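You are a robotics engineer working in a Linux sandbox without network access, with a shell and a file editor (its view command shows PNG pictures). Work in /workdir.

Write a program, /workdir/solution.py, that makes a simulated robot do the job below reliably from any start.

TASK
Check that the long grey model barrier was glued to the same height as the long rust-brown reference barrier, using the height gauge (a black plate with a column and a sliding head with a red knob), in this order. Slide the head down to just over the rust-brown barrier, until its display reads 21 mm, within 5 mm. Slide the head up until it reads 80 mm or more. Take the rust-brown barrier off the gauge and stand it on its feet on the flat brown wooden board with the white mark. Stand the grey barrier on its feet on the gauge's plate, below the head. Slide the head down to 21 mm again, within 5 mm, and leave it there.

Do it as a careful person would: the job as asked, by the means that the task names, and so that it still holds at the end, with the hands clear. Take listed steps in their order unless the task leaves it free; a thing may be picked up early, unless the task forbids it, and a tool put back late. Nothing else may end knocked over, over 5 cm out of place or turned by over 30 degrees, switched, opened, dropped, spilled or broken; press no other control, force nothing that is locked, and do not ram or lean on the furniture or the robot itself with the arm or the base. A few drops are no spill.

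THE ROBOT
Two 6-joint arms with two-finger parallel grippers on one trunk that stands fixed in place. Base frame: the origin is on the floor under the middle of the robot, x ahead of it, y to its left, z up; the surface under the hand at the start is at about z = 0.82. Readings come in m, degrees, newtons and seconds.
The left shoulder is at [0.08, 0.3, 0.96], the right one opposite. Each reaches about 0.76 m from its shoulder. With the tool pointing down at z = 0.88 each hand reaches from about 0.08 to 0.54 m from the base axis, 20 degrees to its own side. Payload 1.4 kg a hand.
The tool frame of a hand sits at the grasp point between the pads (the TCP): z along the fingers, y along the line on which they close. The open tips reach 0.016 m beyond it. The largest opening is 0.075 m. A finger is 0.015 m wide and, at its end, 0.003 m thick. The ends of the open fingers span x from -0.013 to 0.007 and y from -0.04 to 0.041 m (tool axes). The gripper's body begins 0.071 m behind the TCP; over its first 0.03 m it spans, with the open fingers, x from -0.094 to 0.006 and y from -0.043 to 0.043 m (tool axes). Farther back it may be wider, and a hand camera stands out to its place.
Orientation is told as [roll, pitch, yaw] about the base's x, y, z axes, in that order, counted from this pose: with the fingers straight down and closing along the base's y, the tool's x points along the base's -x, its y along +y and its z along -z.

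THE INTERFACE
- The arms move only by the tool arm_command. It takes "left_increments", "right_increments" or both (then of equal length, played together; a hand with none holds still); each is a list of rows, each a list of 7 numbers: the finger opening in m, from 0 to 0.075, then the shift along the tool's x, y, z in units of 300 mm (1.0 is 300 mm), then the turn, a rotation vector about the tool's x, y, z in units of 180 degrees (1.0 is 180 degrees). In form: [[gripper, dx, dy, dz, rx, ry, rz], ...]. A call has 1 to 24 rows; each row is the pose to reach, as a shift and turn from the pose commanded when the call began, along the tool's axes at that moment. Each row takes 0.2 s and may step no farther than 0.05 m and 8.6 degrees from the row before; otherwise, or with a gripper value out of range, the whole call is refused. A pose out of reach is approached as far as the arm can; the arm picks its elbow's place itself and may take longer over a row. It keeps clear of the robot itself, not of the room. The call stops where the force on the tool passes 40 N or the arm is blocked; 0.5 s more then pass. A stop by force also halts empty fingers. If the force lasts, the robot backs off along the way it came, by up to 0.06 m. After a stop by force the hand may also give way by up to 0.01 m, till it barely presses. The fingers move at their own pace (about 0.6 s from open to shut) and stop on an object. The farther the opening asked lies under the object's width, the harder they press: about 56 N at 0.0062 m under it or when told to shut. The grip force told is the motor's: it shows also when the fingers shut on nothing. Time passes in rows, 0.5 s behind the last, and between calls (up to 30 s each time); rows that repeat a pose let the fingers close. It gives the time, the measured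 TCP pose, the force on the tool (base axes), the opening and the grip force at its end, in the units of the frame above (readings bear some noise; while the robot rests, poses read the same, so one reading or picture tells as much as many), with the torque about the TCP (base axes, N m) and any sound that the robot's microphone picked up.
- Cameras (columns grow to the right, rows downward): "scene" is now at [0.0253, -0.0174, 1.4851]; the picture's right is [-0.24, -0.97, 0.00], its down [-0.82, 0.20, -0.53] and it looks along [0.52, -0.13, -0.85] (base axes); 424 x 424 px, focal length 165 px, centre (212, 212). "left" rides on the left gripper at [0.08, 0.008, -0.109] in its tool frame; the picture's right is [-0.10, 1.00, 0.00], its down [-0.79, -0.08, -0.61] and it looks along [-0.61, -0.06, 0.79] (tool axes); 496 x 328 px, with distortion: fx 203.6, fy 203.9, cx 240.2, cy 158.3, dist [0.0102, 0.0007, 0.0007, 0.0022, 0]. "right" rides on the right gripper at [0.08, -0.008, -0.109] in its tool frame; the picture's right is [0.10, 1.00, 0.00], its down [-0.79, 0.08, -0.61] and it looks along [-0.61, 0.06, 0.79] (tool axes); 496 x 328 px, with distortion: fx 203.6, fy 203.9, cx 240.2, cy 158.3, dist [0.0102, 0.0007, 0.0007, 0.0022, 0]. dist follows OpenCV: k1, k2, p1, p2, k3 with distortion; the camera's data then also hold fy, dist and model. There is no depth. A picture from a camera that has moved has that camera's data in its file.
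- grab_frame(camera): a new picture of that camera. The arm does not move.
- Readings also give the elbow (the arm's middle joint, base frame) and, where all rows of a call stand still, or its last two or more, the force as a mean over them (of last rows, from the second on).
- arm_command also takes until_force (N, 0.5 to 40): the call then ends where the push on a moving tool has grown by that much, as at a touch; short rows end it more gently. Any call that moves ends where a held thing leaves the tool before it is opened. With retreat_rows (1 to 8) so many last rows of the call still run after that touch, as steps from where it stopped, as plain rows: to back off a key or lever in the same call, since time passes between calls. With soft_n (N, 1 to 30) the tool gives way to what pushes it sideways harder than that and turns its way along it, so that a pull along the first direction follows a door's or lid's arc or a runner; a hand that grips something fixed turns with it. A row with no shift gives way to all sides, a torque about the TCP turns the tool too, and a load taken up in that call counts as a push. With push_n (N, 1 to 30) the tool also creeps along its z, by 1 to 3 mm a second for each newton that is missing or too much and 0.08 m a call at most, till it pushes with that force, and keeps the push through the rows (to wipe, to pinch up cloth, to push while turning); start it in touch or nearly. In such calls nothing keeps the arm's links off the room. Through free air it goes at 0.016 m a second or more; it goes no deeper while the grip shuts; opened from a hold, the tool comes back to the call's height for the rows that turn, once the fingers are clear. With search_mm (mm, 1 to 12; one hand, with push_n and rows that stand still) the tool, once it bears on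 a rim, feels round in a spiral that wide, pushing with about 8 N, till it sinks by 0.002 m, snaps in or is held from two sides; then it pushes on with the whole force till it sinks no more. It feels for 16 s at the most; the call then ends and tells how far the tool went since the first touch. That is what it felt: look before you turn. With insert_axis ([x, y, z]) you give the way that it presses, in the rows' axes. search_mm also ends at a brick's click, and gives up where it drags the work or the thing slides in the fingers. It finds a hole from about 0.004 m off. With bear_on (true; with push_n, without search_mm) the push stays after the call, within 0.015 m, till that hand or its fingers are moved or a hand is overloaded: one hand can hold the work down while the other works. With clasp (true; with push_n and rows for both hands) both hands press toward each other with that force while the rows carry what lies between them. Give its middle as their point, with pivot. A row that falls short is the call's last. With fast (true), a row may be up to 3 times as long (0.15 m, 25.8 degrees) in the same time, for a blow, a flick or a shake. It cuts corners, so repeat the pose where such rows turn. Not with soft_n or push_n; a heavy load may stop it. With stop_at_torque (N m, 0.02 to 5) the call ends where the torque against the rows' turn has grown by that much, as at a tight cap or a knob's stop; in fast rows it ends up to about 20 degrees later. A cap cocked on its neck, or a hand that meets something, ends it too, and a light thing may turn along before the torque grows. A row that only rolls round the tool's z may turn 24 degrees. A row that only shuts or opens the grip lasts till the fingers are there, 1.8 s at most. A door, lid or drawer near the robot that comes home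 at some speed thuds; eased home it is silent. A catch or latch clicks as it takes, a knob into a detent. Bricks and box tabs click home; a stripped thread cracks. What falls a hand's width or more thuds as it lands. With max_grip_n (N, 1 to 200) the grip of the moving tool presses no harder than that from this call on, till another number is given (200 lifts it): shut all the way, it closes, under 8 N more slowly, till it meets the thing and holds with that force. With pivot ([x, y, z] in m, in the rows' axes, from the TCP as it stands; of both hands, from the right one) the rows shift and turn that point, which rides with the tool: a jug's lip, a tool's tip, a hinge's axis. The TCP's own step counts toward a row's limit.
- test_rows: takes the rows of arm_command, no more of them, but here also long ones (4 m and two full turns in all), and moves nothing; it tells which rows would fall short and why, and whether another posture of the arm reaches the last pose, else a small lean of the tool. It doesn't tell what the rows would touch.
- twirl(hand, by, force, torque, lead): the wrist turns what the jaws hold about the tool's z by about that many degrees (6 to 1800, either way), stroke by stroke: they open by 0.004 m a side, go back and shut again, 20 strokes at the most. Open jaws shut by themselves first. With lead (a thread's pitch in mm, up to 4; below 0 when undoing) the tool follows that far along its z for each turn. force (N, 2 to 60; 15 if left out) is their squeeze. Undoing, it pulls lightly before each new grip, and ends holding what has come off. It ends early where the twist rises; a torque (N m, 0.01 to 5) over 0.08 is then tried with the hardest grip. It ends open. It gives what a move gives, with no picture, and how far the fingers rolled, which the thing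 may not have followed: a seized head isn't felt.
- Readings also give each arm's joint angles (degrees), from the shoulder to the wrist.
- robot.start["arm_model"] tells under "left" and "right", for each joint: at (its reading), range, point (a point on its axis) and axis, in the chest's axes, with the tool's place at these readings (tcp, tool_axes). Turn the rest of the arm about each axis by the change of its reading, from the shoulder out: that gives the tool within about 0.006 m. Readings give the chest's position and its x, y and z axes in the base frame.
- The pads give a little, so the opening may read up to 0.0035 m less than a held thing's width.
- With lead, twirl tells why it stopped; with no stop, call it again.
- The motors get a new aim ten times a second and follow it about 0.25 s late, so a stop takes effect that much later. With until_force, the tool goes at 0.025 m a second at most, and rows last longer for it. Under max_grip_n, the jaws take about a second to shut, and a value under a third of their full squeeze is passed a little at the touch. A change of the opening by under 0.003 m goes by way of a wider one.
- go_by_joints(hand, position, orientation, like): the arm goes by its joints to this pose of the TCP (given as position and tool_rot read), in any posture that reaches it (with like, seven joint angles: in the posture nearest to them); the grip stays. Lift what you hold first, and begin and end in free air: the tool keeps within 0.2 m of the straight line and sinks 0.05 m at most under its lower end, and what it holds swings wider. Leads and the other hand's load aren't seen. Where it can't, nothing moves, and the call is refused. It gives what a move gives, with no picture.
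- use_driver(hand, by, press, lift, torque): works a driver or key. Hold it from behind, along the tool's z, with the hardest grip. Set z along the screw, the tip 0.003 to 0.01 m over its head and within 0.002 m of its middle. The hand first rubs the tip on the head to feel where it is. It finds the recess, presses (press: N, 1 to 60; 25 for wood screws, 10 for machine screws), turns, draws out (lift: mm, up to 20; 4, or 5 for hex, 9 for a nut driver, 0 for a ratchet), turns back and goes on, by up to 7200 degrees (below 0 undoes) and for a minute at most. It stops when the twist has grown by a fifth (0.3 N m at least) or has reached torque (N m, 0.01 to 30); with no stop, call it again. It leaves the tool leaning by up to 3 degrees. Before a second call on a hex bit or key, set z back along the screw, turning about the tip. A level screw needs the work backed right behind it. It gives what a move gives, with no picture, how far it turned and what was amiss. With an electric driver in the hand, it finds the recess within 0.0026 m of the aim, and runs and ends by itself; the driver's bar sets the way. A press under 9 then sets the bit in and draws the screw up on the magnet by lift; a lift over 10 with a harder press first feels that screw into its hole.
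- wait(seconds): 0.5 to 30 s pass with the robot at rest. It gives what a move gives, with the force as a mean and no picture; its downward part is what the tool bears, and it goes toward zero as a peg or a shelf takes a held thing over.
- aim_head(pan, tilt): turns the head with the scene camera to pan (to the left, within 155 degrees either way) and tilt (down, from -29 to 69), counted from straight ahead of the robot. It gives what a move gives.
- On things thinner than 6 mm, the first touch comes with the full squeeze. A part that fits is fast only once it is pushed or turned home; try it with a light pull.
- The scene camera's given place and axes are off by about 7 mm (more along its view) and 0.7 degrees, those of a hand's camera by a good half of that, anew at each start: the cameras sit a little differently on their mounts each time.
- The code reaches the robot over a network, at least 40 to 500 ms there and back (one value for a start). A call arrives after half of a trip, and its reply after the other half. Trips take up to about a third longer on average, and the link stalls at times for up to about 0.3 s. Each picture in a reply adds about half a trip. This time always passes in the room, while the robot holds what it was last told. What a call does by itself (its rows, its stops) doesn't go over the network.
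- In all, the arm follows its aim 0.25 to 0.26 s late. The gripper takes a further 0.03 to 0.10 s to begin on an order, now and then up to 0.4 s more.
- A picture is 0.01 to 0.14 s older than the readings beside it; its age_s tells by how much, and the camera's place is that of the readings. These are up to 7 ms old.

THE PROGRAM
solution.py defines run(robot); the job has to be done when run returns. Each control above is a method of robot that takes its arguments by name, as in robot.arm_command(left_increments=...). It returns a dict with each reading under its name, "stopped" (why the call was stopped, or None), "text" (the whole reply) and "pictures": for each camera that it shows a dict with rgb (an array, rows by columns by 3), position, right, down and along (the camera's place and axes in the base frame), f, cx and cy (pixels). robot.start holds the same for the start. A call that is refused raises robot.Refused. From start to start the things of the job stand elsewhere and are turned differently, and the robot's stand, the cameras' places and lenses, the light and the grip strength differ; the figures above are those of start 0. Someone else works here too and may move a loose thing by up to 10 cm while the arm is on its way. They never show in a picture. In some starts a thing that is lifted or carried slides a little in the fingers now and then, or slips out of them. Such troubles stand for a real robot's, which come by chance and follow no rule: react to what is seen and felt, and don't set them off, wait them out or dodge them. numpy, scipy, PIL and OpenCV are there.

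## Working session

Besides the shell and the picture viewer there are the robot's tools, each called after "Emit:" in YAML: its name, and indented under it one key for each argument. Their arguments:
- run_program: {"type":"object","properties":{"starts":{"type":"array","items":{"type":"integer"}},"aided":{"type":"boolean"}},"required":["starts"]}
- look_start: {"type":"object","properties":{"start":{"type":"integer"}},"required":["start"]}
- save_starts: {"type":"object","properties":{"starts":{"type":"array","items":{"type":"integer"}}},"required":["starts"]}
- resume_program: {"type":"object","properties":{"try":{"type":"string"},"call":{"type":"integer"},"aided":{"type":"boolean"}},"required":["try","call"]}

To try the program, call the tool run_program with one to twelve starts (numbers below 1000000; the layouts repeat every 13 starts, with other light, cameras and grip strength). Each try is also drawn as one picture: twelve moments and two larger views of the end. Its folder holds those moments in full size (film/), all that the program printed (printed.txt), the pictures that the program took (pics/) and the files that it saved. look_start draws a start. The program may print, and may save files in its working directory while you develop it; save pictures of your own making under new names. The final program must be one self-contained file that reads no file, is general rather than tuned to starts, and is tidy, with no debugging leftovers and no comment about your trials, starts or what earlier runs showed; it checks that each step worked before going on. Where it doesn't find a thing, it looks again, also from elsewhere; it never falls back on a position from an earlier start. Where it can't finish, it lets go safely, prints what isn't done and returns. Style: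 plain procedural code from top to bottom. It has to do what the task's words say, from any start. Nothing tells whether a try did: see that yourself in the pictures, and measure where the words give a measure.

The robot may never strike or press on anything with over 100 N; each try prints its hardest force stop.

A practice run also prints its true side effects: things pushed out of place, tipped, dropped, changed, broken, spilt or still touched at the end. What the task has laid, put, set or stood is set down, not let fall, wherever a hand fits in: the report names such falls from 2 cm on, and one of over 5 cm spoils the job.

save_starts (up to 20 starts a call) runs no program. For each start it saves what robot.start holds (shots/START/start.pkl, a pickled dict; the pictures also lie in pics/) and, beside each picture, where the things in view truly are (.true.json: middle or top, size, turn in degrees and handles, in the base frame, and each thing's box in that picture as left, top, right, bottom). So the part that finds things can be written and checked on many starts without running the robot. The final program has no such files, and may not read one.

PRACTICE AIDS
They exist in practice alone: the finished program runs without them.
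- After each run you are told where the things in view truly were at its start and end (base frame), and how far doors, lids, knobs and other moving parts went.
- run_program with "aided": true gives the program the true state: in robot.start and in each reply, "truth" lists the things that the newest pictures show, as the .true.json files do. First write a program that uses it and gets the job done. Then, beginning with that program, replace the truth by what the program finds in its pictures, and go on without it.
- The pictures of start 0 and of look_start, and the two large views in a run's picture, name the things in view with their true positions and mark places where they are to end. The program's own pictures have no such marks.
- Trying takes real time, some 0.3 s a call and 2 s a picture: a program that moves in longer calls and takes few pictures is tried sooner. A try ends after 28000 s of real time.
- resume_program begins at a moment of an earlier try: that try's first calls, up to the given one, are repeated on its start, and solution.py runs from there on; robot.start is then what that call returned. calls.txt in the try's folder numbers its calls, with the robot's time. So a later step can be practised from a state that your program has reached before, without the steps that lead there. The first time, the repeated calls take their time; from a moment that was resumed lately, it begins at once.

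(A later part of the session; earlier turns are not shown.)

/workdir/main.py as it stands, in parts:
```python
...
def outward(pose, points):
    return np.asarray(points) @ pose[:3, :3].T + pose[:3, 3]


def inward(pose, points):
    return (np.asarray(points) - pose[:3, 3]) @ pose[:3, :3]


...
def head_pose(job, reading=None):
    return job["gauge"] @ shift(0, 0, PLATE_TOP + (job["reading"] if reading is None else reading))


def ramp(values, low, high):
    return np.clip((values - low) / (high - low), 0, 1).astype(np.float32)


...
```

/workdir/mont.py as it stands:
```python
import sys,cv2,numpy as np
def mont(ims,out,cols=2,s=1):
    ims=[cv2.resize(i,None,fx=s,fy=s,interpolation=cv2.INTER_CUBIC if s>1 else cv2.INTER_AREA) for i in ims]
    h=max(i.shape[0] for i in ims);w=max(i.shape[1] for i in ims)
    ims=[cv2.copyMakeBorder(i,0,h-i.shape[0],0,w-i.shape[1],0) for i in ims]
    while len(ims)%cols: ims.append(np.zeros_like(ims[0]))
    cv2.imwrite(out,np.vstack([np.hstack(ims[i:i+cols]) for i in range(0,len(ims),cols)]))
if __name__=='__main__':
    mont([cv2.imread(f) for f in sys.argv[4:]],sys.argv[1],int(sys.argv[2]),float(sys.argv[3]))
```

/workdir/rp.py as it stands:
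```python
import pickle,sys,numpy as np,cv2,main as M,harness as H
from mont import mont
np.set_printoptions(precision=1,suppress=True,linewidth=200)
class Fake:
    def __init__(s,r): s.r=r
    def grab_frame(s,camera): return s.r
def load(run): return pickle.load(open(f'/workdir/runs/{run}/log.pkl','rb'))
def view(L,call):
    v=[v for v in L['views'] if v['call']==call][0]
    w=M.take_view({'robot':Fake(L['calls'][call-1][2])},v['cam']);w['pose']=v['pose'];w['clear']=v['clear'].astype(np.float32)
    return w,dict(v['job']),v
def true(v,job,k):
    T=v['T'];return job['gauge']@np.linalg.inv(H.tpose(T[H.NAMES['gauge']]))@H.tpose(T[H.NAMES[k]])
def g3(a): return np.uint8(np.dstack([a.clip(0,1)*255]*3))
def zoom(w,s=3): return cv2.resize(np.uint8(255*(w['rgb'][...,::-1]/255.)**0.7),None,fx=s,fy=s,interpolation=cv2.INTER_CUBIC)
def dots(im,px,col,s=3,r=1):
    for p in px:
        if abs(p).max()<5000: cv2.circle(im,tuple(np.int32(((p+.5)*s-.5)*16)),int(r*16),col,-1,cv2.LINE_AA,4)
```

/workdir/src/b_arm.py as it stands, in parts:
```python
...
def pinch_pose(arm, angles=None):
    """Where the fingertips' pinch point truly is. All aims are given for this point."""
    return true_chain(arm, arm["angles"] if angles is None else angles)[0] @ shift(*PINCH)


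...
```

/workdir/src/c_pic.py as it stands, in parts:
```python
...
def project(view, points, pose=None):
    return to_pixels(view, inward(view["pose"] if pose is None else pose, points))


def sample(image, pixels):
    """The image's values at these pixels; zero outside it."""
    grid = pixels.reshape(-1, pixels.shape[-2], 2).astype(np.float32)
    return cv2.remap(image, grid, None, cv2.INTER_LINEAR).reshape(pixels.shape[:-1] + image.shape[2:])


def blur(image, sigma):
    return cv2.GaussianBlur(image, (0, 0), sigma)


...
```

```bash
cd /workdir && cat > /tmp/a.py <<'E'
from rp import *
ims=[]
for run,c in ('009_start13',116),('009_start18',115):
    w,job,v=view(load(run),c);ims.append(zoom(w,1.5))
mont(ims,'v/a.png',2,1)
E
PYTHONPATH=. python /tmp/a.py; for s in 14 17 20; do echo == $s; grep -n -m2 -B6 -A1 "read_display TROUBLE" runs/009_start$s/dev.txt | cut -c1-150; done; echo == 15;  grep -n "read_display\|set_gap\|head" runs/009_start15/dev.txt | cut -c1-120 | tail -60
```

```text
== 14
69-[58 106s] read_display 21.9 true 0.0219 
70-[59 109s] move r err [ -0.8  -0.4 -11.9] rot [-0.3  0.8  0. ] F [3.0, 1.2, -5.2] dq [-0.   1.2  0.5 -0.8 -0.  -0. ] 
71-[60 109s] look r True [76, 76] at [ 32.8 -44.6 102.1] d [ 0.4  0.7 -0.1] chi 1
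72-[60 109s] read_display 34.9 true 0.0348 
73-[61 112s] move r err [ -0.1  -1.1 -12.9] rot [-0.4  1.  -0.1] F [2.9, 0.9, -3.5] dq [-0.1  1.3  0.5 -0.7 -0.  -0. ] 
74-[62 112s] look r True [94, 94] at [ 32.9 -44.5 126.6] d [-0.2  0.8  1.3] chi 0
75:[62 112s] read_display TROUBLE the display cannot be read s10.7m0.88a0.64 s10.7m0.88a0.64 s9.2m0.75a0.50
76-[64 115s] set_gap 0.035 -> 0.035 0.0N 
--
93-[78 147s] move r err [ 0.1 -0.1  0.9] rot [-0.2 -0.1  0.2] F [-4.3, -2.7, 0.5] dq [-0.  -0.1 -0.1  0.2  0.  -0.3] 
94-[79 148s] set_gap 0 -> 0.017 51.7N 
95-[80 148s] look r True [96, 96] at [ 32.6 -44.3 113.7] d [ 0.3 -0.2  0.5] chi 0
96-[80 148s] read_display 45.9 true 0.0463 
97-[81 152s] move r err [  0.1  -1.8 -13.9] rot [-0.4  1.1 -0.1] F [2.5, 1.4, -4.5] dq [-0.2  1.4  0.5 -0.8 -0.1 -0. ] 
98-[82 152s] look r True [107, 107] at [ 32.6 -44.4 123.8] d [-0.9  2.5 -1. ] chi 4
99:[82 152s] read_display TROUBLE the display cannot be read s10.7m0.87a0.64 s10.7m0.87a0.64 s9.2m0.75a0.51
100-[84 154s] set_gap 0.035 -> 0.035 0.1N 
== 17
75-[62 122s] read_display 58.3 true 0.0594 
76-[63 125s] move r err [  1.   -0.2 -12.6] rot [-0.4  0.8 -0.1] F [3.3, 2.2, -5.4] dq [-0.   1.3  0.2 -0.6  0.1 -0.1] 
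77-[64 125s] look r True [119, 119] at [ 32.3 -43.5 146.5] d [-1.2  0.9 -0.3] chi 1
78-[64 125s] read_display 78.0 true 0.0792 
79-[65 127s] move r err [  0.7   0.8 -12.2] rot [-0.4  1.  -0. ] F [1.3, 0.3, -4.1] dq [ 0.1  1.3 -0.1 -0.1  0.1  0. ] 
80-[66 127s] look r True [125, 125] at [ 32.3 -43.1 153.3] d [-0.4 -0.6 -0.2] chi 1
81:[66 127s] read_display TROUBLE the display cannot be read s10.7m0.88a0.63 s10.6m0.88a0.63 s8.9m0.71a0.49
82-[68 130s] set_gap 0.035 -> 0.0351 0.0N 
== 20
201-[154 265s] read_display 85.3 true 0.0836 
202-[155 267s] move r err [-1.2 -1.  -2.1] rot [-0.   0.4  0.1] F [-5.7, -2.0, -0.7] dq [-0.1 -0.   0.3  0.1 -0.3 -0.1] 
203-[156 268s] move r err [1.3 0.2 3.7] rot [-0.  -0.5 -0.2] F [-2.1, -2.0, 0.1] dq [ 0.1 -0.1 -0.3 -0.   0.3  0. ] 
204-[157 270s] move r err [ 1.1 -1.   1.1] rot [ 0.2 -0.1  0.1] F [-0.2, -0.1, 1.5] dq [-0.2  0.1 -0.2 -0.  -0.4 -0.1] 
205-[158 270s] set_gap 0 -> 0.0168 57.9N 
206-[159 270s] look r True [114, 114] at [ 32.5 -42.9 150.9] d [-0.6  2.1 -0.8] chi 3
207:[159 270s] read_display TROUBLE the display cannot be read s4.3m0.49a0.27 s4.2m0.47a0.26 s3.8m0.45a0.22
208-[161 272s] set_gap 0.0348 -> 0.0348 0.0N 
== 15
27:[25 46s] read_display 59.7 true 0.0588 
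30:[27 49s] read_display 60.2 true 0.0588 
32:[29 52s] set_gap 0 -> 0.017 54.9N 
34:[30 52s] read_display 58.3 true 0.0589 
37:[32 55s] read_display 35.4 true 0.0361 
40:[34 57s] read_display 26.8 true 0.0277 
43:[36 59s] read_display 22.3 true 0.0231 
44:[38 61s] set_gap 0.045 -> 0.045 0.1N 
46:[39 61s] read_display 23.8 true 0.0229 
59:[50 88s] read_display 23.6 true 0.0229 
62:[52 91s] read_display 23.9 true 0.0229 
64:[54 94s] set_gap 0 -> 0.0169 55.0N 
66:[55 94s] read_display 22.3 true 0.0229 
69:[57 97s] read_display 35.3 true 0.0357 
72:[59 100s] read_display 57.9 true 0.058 
75:[61 103s] read_display 76.7 true 0.0768 
78:[63 105s] read_display 82.1 true 0.0822 
81:[65 106s] read_display 84.8 true 0.085 
82:[67 108s] set_gap 0.045 -> 0.0449 0.0N 
84:[68 108s] read_display 85.7 true 0.085 
110:[91 155s] set_gap 0.007 -> 0.0071 0.1N 
112:[92 156s] set_gap 0 -> 0.0024 55.6N 
131:[103 171s] set_gap 0.007 -> 0.0067 0.0N 
133:[104 172s] set_gap 0.018 -> 0.0178 0.1N 
159:[127 219s] set_gap 0.007 -> 0.0071 0.0N 
161:[128 220s] set_gap 0 -> 0.0023 55.0N 
176:[138 231s] set_gap 0.007 -> 0.0067 0.1N 
178:[139 232s] set_gap 0.018 -> 0.0178 0.1N 
192:[151 261s] read_display 85.8 true 0.085 
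195:[153 264s] read_display 86.2 true 0.085 
197:[155 267s] set_gap 0 -> 0.0169 55.1N 
199:[156 267s] read_display 85.0 true 0.0851 
202:[158 270s] read_display 63.2 true 0.0634 
205:[160 273s] read_display 37.9 true 0.0383 
208:[162 275s] read_display 25.3 true 0.026 
211:[164 277s] read_display 23.4 true 0.0237 
214:[166 279s] read_display 20.1 true 0.0207 
217:[168 280s] read_display 19.5 true 0.0199 
220:[170 282s] read_display 19.0 true 0.0197 
223:[172 284s] read_display 19.1 true 0.0198 
226:[174 285s] read_display 19.9 true 0.0202 
229:[176 287s] read_display 19.5 true 0.0202 
232:[178 289s] read_display 20.1 true 0.0203 
235:[180 290s] read_display 19.7 true 0.0204 
238:[182 292s] read_display 20.3 true 0.0207 
240:[185 296s] set_gap 0.0349 -> 0.0349 0.0N Traceback (most recent call last):
  File "/tmp/a.py", line 1, in <module>
    from rp import *
  File "/workdir/rp.py", line 1, in <module>
    import pickle,sys,numpy as np,cv2,main as M,harness as H
ModuleNotFoundError: No module named 'cv2'
```

View /workdir/v/a.png

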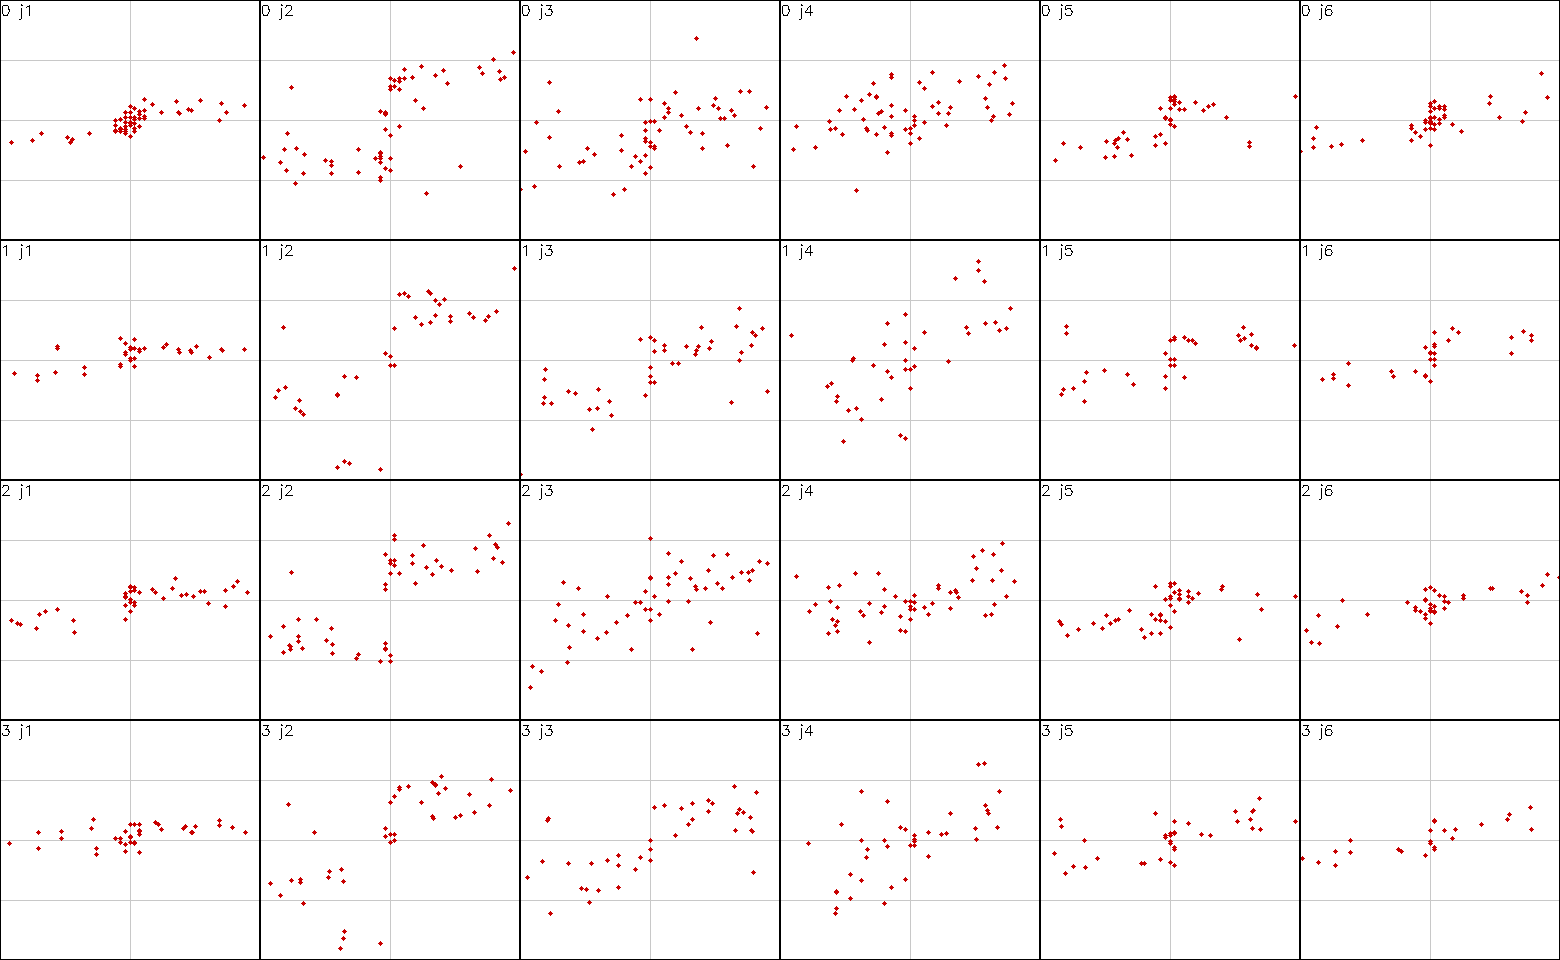

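```bash
cd /workdir && python - <<'E'
from rp import *
ims=[]
for run,c in ('009_start13',116),('009_start18',115),('009_start14',60),('009_start14',62),('009_start17',66),('009_start20',159):
    w,job,v=view(load(run),c);ims.append(zoom(w,1.5))
mont(ims,'v/a.png',2,1)
E
tail -n +236 runs/009_start15/dev.txt | cut -c1-160
```

```text
[181 292s] move r err [-0.4  0.3 -7.5] rot [-0.2  0.6 -0.1] F [0.8, -0.2, 0.0] dq [ 0.1  0.8  0.  -0.2  0.1  0.1] 
[182 292s] look r True [60, 61] at [ 32.8 -44.2  87.6] d [ 0.  -1.  -0.4] chi 2
[182 292s] read_display 20.3 true 0.0207 
[183 294s] move r err [ 0.2 -2.5 -9.1] rot [-0.3  0.8 -0.3] F [1.8, 1.3, 0.3] dq [-0.2  0.9  0.1 -0.1  0.   0. ] 
[185 296s] set_gap 0.0349 -> 0.0349 0.0N 
[186 298s] move r err [ 1.  -0.2  1.5] rot [ 0.2 -0.2  0.2] F [4.2, 1.1, -1.2] dq [-0.1  0.  -0.2 -0.1 -0.3 -0.1] 
[187 300s] move r err [0.7 0.5 0.1] rot [-0.   0.2 -0.2] F [5.5, 0.9, 0.1] dq [ 0.1  0.2 -0.4  0.5  0.2  0.2] 
[189 308s] move r err [-1.9  0.1  0.9] rot [-0.1  0.2 -0. ] F [3.4, -1.5, 0.7] dq [ 0.1 -0.3  0.1  0.3  0.1  0.1] 
[190 308s] look l True [161, 169] at [-171.6  218.2  174.2] d [-0.7  1.2  0.3] chi 1
[191 308s] look r True [170, 178] at [-171.7 -221.4  171.6] d [ 0.2 -1.5  0.7] chi 0
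[192 308s] find_board c0.65 m0.82 err [-0.8 -6.   0. ] 0.3 x1 tilt0 
[192 308s] find_barrier rust s7.9m0.75a0.53 s7.9m0.75a0.52 s5.3m0.51a0.34 err [-0.6  0.3  0. ] 0.4 x1 tilt0 cpu2.0
[192 308s] find_barrier grey s4.5m0.58a0.32 s4.5m0.58a0.32 s3.7m0.49a0.24 err [ 0.5 -1.   0. ] 0.3 x1 tilt0 cpu1.9
[192 308s] cpu 42.042245088
```

View /workdir/v/a.png

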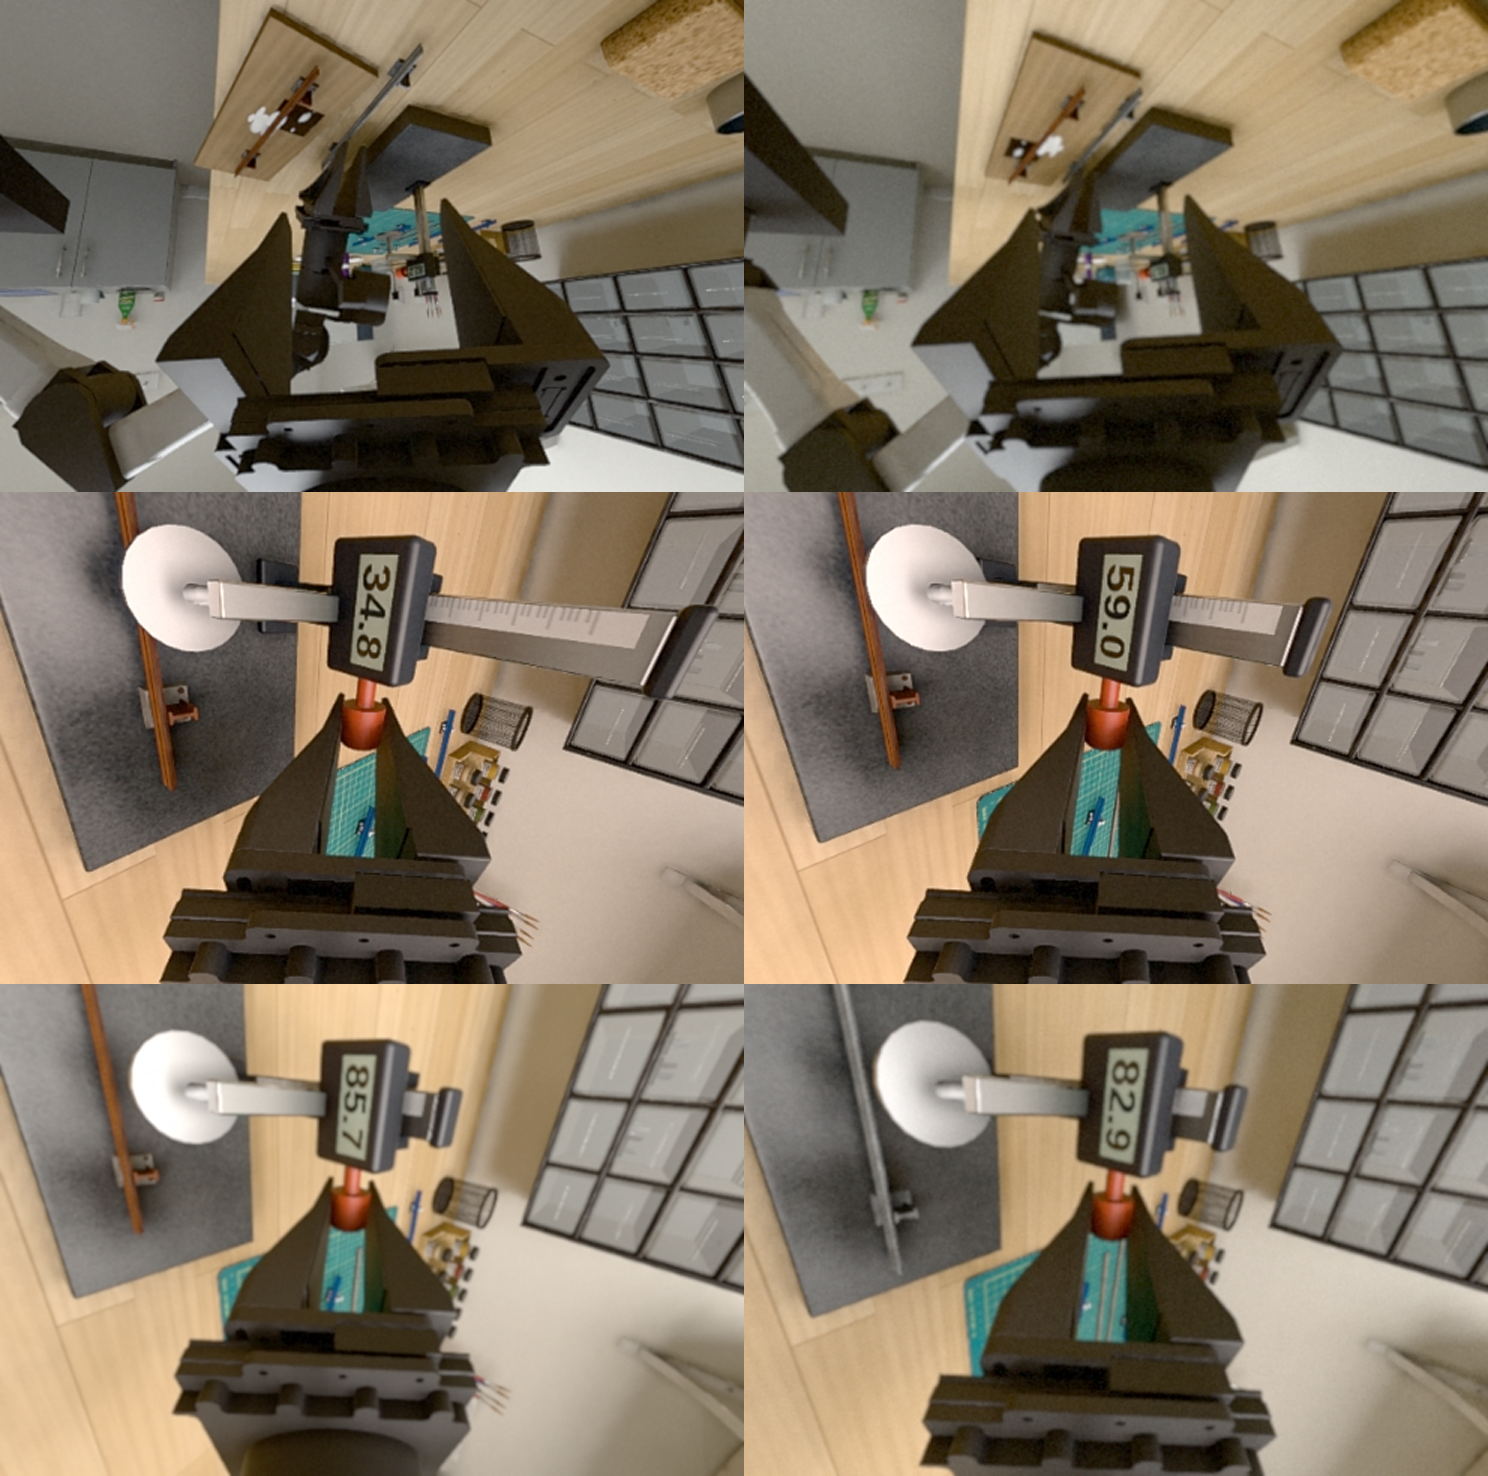

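```bash
cd /workdir && python - <<'E'
from rp import *
L=load('009_start15')
for i,(n,k,o) in enumerate(L['calls'],1):
    if 156<=i<=191:
        now=[t['now'] for t in o.get('truth') or [] if t['name']=='height gauge head']
        if n=='arm_command': print(i,len(k['right_increments']),o['right_position'],o['right_grip_width'],o['right_ft_force'],now,np.array(k['right_increments'][-1][1:4])*300)
        else: print(i,now)
E
sed -n 196,236p runs/009_start15/dev.txt | grep move | cut -c1-130
```

```text
156 [0.0851]
157 11 [0.6109, -0.0649, 0.9501] 0.0169 [-2.3, 0.0, 2.9] [0.0634] [ -7.6 -26.3  16.3]
158 [0.0634]
159 11 [0.6097, -0.0624, 0.9251] 0.0169 [0.4, -0.5, 2.1] [0.0383] [  2.  -19.5  15.3]
160 [0.0383]
161 7 [0.6107, -0.0649, 0.913] 0.0169 [-0.7, 0.0, 2.7] [0.026] [-7.3 -8.9  8.1]
162 [0.026]
163 4 [0.6098, -0.0625, 0.9103] 0.0169 [-2.9, -1.3, 3.3] [0.0237] [ 2.4 -2.7  2.3]
164 [0.0237]
165 4 [0.6096, -0.0624, 0.9073] 0.0169 [2.1, 1.2, 3.9] [0.021] [-1.2 -1.5  0.5]
166 [0.0207]
167 4 [0.61, -0.0628, 0.9074] 0.0169 [-1.3, 0.6, 0.1] [0.0199] [ 2.8 16.3 -9.2]
168 [0.0199]
169 4 [0.61, -0.0634, 0.9073] 0.0169 [-1.9, -0.5, -0.6] [0.0197] [ 0.3  1.4 -0.8]
170 [0.0197]
171 4 [0.6102, -0.0638, 0.9075] 0.0169 [-0.6, -0.9, 1.3] [0.0198] [-0.5  0.9 -1.1]
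172 [0.0198]
173 4 [0.6098, -0.0622, 0.9081] 0.0169 [1.9, -0.1, -0.2] [0.0202] [ 3.2  1.1 -1.3]
174 [0.0202]
175 4 [0.6105, -0.0646, 0.9081] 0.0169 [3.8, 1.9, 0.3] [0.0202] [-4.7 -1.8 -0.6]
176 [0.0202]
177 4 [0.6096, -0.0621, 0.9083] 0.0169 [-0.1, -0.6, -0.6] [0.0203] [ 5.2  4.3 -1.2]
178 [0.0203]
179 4 [0.6104, -0.0651, 0.9086] 0.0169 [2.2, 1.4, -0.2] [0.0204] [-5.6  1.6 -0.5]
180 [0.0204]
181 4 [0.6098, -0.0626, 0.9088] 0.0169 [0.8, -0.2, 0.0] [0.0207] [ 5.6  0.6 -1.2]
182 [0.0207]
183 4 [0.6106, -0.065, 0.9092] 0.0169 [1.8, 1.3, 0.3] [0.0209] [-4.   0.5 -0.3]
184 1 [0.6106, -0.065, 0.9083] 0.0169 [2.0, 1.6, 1.4] [0.0209] [ -3.5 -14.1   9.3]
185 1 [0.61, -0.0654, 0.9076] 0.0349 [-1.8, 0.3, -1.0] [0.0209] [ 0.  0. -0.]
186 9 [0.5842, -0.084, 0.9969] 0.0349 [4.2, 1.1, -1.2] [0.0255] [  0.8  53.3 -85.3]
187 9 [0.5436, -0.1626, 0.9903] 0.0349 [5.5, 0.9, 0.1] [0.0255] [-66.9 -38.4 -47. ]
188 24 [0.4213, -0.2377, 0.9958] 0.0749 [1.3, -0.4, -2.4] [0.0255] [ -40.1  -75.7 -113.6]
189 6 [0.4096, -0.243, 0.9946] 0.0749 [3.4, -1.5, 0.7] [0.0255] [12.9  7.4 -3.3]
190 [0.0255]
191 [0.0255]
[154 266s] move r err [-0.4 -0.2 -0.5] rot [0.1 0.1 0. ] F [-4.4, -1.8, -0.4] dq [-0.  -0.   0.2 -0.1 -0.1  0. ] 
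[157 270s] move r err [ 0.9 -2.3  3.5] rot [ 0.1 -0.2 -0.3] F [-2.3, 0.0, 2.9] dq [-0.2 -0.3 -0.2  0.3  0.   0. ] 
[159 273s] move r err [-0.5  0.6  3.6] rot [ 0.2 -0.2 -0. ] F [0.4, -0.5, 2.1] dq [ 0.1 -0.4  0.1  0.1  0.   0.1] 
[161 275s] move r err [ 0.3 -1.9  2.5] rot [ 0.1  0.1 -0.1] F [-0.7, 0.0, 2.7] dq [-0.2 -0.3 -0.1  0.4 -0.2  0. ] 
[163 277s] move r err [-0.9  0.8  3.2] rot [0.  0.1 0.1] F [-2.9, -1.3, 3.3] dq [ 0.1 -0.4 -0.2  0.7 -0.1  0. ] 
[165 279s] move r err [-0.6  0.5  1.7] rot [0. 0. 0.] F [2.1, 1.2, 3.9] dq [ 0.1 -0.2 -0.   0.3  0.   0. ] 
[167 280s] move r err [-0.4 -0.2  0.2] rot [-0.1  0.4  0. ] F [-1.3, 0.6, 0.1] dq [-0.  -0.  -0.3  0.8 -0.1  0. ] 
[169 282s] move r err [-0.7 -0.3 -1.1] rot [0.  0.2 0. ] F [-1.9, -0.5, -0.6] dq [-0.   0.   0.1  0.1 -0.1  0. ] 
[171 284s] move r err [ 0.1 -1.1 -2.2] rot [ 0.   0.2 -0.1] F [-0.6, -0.9, 1.3] dq [-0.1  0.2  0.  -0.  -0.1  0. ] 
[173 285s] move r err [-0.9  0.4 -4.2] rot [-0.1  0.5 -0. ] F [1.9, -0.1, -0.2] dq [ 0.1  0.4 -0.   0.2  0.   0.1] 
[175 287s] move r err [ 0.  -2.  -5.4] rot [-0.   0.5 -0.1] F [3.8, 1.9, 0.3] dq [-0.2  0.5  0.1 -0.1 -0.2  0. ] 
[177 289s] move r err [-0.8  0.8 -6.5] rot [-0.   0.5  0.1] F [-0.1, -0.6, -0.6] dq [ 0.1  0.6  0.1 -0.2 -0.1  0.1] 
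[179 290s] move r err [ 0.3 -2.5 -8. ] rot [-0.2  0.6 -0.3] F [2.2, 1.4, -0.2] dq [-0.2  0.7  0.2 -0.3  0.   0. ] 
[181 292s] move r err [-0.4  0.3 -7.5] rot [-0.2  0.6 -0.1] F [0.8, -0.2, 0.0] dq [ 0.1  0.8  0.  -0.2  0.1  0.1] 
```

```bash
cd /workdir && grep -n "TRUE\|TEXT\|STOPPED" runs/009_start13/dev.txt | cut -c1-150; n=$(grep -n "TRUE grey" runs/009_start13/dev.txt | head -1 | cut -d: -f1); sed -n "$((n-5)),$((n+5))p" runs/009_start13/dev.txt | cut -c1-150; grep -h "TEXT" runs/00*/dev.txt | sed 's/.*TEXT//' | cut -c1-100 | sort | uniq -c | sort -rn | head; grep -c "TRUE height\|TRUE diorama" runs/00*/dev.txt | grep -v ":0"
```

```text
100:[82 140s]    TRUE grey model barrier [0.536, 0.02, 0.829] -92.0 tilt 0 [0.82, 0.839]
110:[90 149s]    TRUE rusty model barrier [0.612, -0.05, 0.857] -90.0 tilt 15 [0.845, 0.869]
112:[91 150s]    TRUE rusty model barrier [0.611, -0.049, 0.86] -90.0 tilt 16 [0.847, 0.872]
117:[94 156s]    TRUE rusty model barrier [0.446, -0.031, 0.864] -101.0 tilt 3 [0.854, 0.875]
122:[97 159s]    TRUE rusty model barrier [0.446, -0.022, 0.843] -102.0 tilt 3 [0.832, 0.854]
125:[99 161s]    TRUE rusty model barrier [0.448, -0.022, 0.839] -102.0 tilt 3 [0.829, 0.85]
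127:[100 162s]    TRUE rusty model barrier [0.448, -0.022, 0.838] -102.0 tilt 0 [0.829, 0.848]
129:[101 163s]    TRUE diorama base board [0.444, -0.031, 0.824] 78.0 tilt 0 [0.82, 0.829]
[78 132s] move l err [-0.3  1.3 -4. ] rot [0.1 0.4 0.1] F [-0.7, 0.5, -0.2] dq [-0.1  0.3  0.3 -0.2  0.  -0.1] 
[79 134s] move l err [-0.   0.7  1.9] rot [-0.1 -1.5 -2.7] F [-7.8, 3.4, -0.3] dq [-0.1 -0.8  1.2 -0.7 -0.2  0.2] 
[80 134s] look r True [189, 196] at [-169.8 -222.3  171. ] d [-0.4  0.1  0.1] chi 3
[81 134s] look l True [95, 95] at [-84.2  35.6  72.5] d [ 0.8 -0.7  0.5] chi 0
[81 134s] find_barrier rust s15.2m0.90a0.83 s15.2m0.90a0.83 s13.8m0.83a0.75 err [-1.4  1.   0. ] 0.0 x1 tilt0 cpu1.9
[82 140s]    TRUE grey model barrier [0.536, 0.02, 0.829] -92.0 tilt 0 [0.82, 0.839]
[82 140s] move l err [-0.1 -2.2 -2.5] rot [ -0.3 -14.9  -0.8] F [-4.0, 0.2, -0.8] dq [ 0.1  0.4 -0.  -0.6 -0.3 -0.4] 
[83 141s] move l err [-0.5  0.4  0.8] rot [  0.2 -14.4  -0.4] F [0.7, -1.4, -1.6] dq [ 0.   0.2 -0.7  0.8  0.1 -0.1] 
[84 141s] look r True [186, 197] at [-169.9 -222.2  171.1] d [-0.   0.1  0.1] chi 0
[85 141s] look l True [76, 79] at [-30.7  34.5  64.7] d [-3.3 -2.9 -0.5] chi 3
[85 141s] find_barrier rust s15.5m0.89a0.82 s15.4m0.89a0.82 s14.5m0.83a0.76 err [-1.4  1.   0. ] 0.3 x1 tilt0 cpu1.8
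runs/008_start0/dev.txt:4
runs/009_start13/dev.txt:1
runs/009_start15/dev.txt:1
runs/009_start20/dev.txt:1
```

```bash
cd /workdir && grep -h -B2 "TRUE diorama" runs/009_start{15,20}/dev.txt | cut -c1-130; python - <<'E'
from rp import *
import glob,os
for s in 13,15,20:
    L=load(f'009_start{s}');print([(t['centre'],t['yaw']) for t in L['start']['truth'] if 'diorama' in t['name']])
def kh(job,view,mode):
    if mode==0: red=M.ramp(view["red"],0.25,0.5)*M.ramp(view["bright"],0.4,0.55)
    if mode==1: red=M.ramp(view['bright']*(1-np.exp(-view['red'])),0.04,0.1)*M.ramp(view['red'],.2,.4)
    if mode==2: red=M.ramp(view['red'],.25,.5)*M.ramp(view['bright'],.15,.25)
    red=M.blur(red,1)
    readings=np.arange(0,0.1,0.0005)
    ring=[(0.03+0.008*np.cos(a),y,0.044+0.008*np.sin(a)) for a in np.arange(8)*np.pi/4 for y in (-0.052,-0.045,-0.038)]
    points=np.array([M.outward(M.head_pose(job,r),ring) for r in readings])
    sc=M.sample(red,M.project(view,points)).mean(1)+1e-9
    return np.average(readings,weights=(sc-0.7*sc.max()).clip(0)),sc.max()
R={}
for run in sorted(glob.glob('runs/009*')):
    L=load(os.path.basename(run))
    for v in L['views'][:70]:
        w,job,v=view(L,v['call']);at=M.inward(job['gauge'],M.pinch_pose(v['arm'])[:3,3])*1000
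        k=v['cam']+(' grip' if .012<v['arm']['width']<.02 and at[0]>24 else ' open' if at[0]>24 else ' near' if at[0]>0 else ' park' if abs(at[0]+170)<8 and abs(abs(at[1])-220)<10 else ' other')
        t=v['T'][H.NAMES['head']]['now']
        R.setdefault(k,[]).append([(lambda r:((r[0]-t)*1000,r[1]*100))(kh(job,w,m)) for m in range(3)])
for k,a in R.items():
    a=np.array(a);print(k,len(a))
    for m in range(3): print('   ',m,'err',np.percentile(a[:,m,0],[0,5,50,95,100]),'score',np.percentile(a[:,m,1],[0,5,50,100]))
E
```

```text
[103 171s]    TRUE rusty model barrier [0.421, -0.108, 0.838] -105.0 tilt 0 [0.829, 0.848]
[103 171s] set_gap 0.007 -> 0.0067 0.0N 
[104 172s]    TRUE diorama base board [0.417, -0.105, 0.824] 82.0 tilt 0 [0.82, 0.829]
--
[96 160s] find_board c0.65 m0.80 err [ 0.6 -7.7  0. ] -0.9 x1 tilt0 
[97 163s]    TRUE rusty model barrier [0.398, -0.009, 0.839] -78.0 tilt 3 [0.829, 0.85]
[97 163s]    TRUE diorama base board [0.398, 0.0, 0.824] -78.0 tilt 0 [0.82, 0.829]
[([0.445, -0.031, 0.824], 78.0)]
[([0.418, -0.105, 0.824], 82.0)]
[([0.398, 0.0, 0.824], -77.0)]
left other 84
    0 err [-35.2 -35.2 -34.2   3.1   4.4] score [ 0.   0.   0.  79.2]
    1 err [-35.2 -35.2 -34.2   2.8   4.1] score [ 0.   0.   0.  87.8]
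    2 err [-35.2 -35.2 -34.2   3.    4.4] score [ 0.   0.   0.  82.8]
right other 47
    0 err [-34.5 -34.5  -9.    2.7   3.6] score [ 0.   0.   0.  87.6]
    1 err [-74.3 -70.9 -18.3   2.6   5.7] score [ 0.   0.   0.  98.6]
    2 err [-70.5 -63.   -9.    2.6   5.8] score [ 0.  0.  0. 97.]
left park 99
    0 err [0.6 0.6 1.4 2.4 2.8] score [20.7 22.8 33.5 48.6]
    1 err [-0.4 -0.2  0.4  1.3  1.6] score [42.3 44.1 54.3 66.9]
    2 err [-0.4 -0.2  0.3  1.   1.4] score [35.4 37.2 48.1 59.8]
right park 102
    0 err [0.3 0.7 1.5 3.1 3.4] score [11.9 24.4 61.7 78.5]
    1 err [0.4 0.7 1.5 3.3 3.8] score [22.8 40.4 75.  88.8]
    2 err [0.3 0.7 1.4 3.  3.5] score [21.2 38.3 70.3 84.2]
right near 30
    0 err [0.4 0.4 1.  1.5 1.6] score [84.2 84.6 89.6 93.2]
    1 err [0.3 0.4 0.9 1.4 1.6] score [88.8 90.6 94.5 96.1]
    2 err [0.4 0.4 0.9 1.5 1.6] score [84.2 84.6 89.9 93.2]
right open 49
    0 err [0.3 0.5 1.1 2.2 2.3] score [62.6 67.3 79.  88.5]
    1 err [-0.3  0.3  0.7  1.4  1.6] score [76.2 87.4 94.4 96.6]
    2 err [-0.4  0.3  0.8  1.4  1.6] score [74.9 84.6 92.2 94.2]
right grip 122
    0 err [-1.3 -1.1 -0.4  0.8  1.5] score [36.1 39.  46.6 65.4]
    1 err [0.  0.8 1.3 1.9 2. ] score [75.6 89.2 94.9 99.1]
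    2 err [-0.   1.   1.4  1.9  2.1] score [73.6 80.2 87.3 94.3]
```

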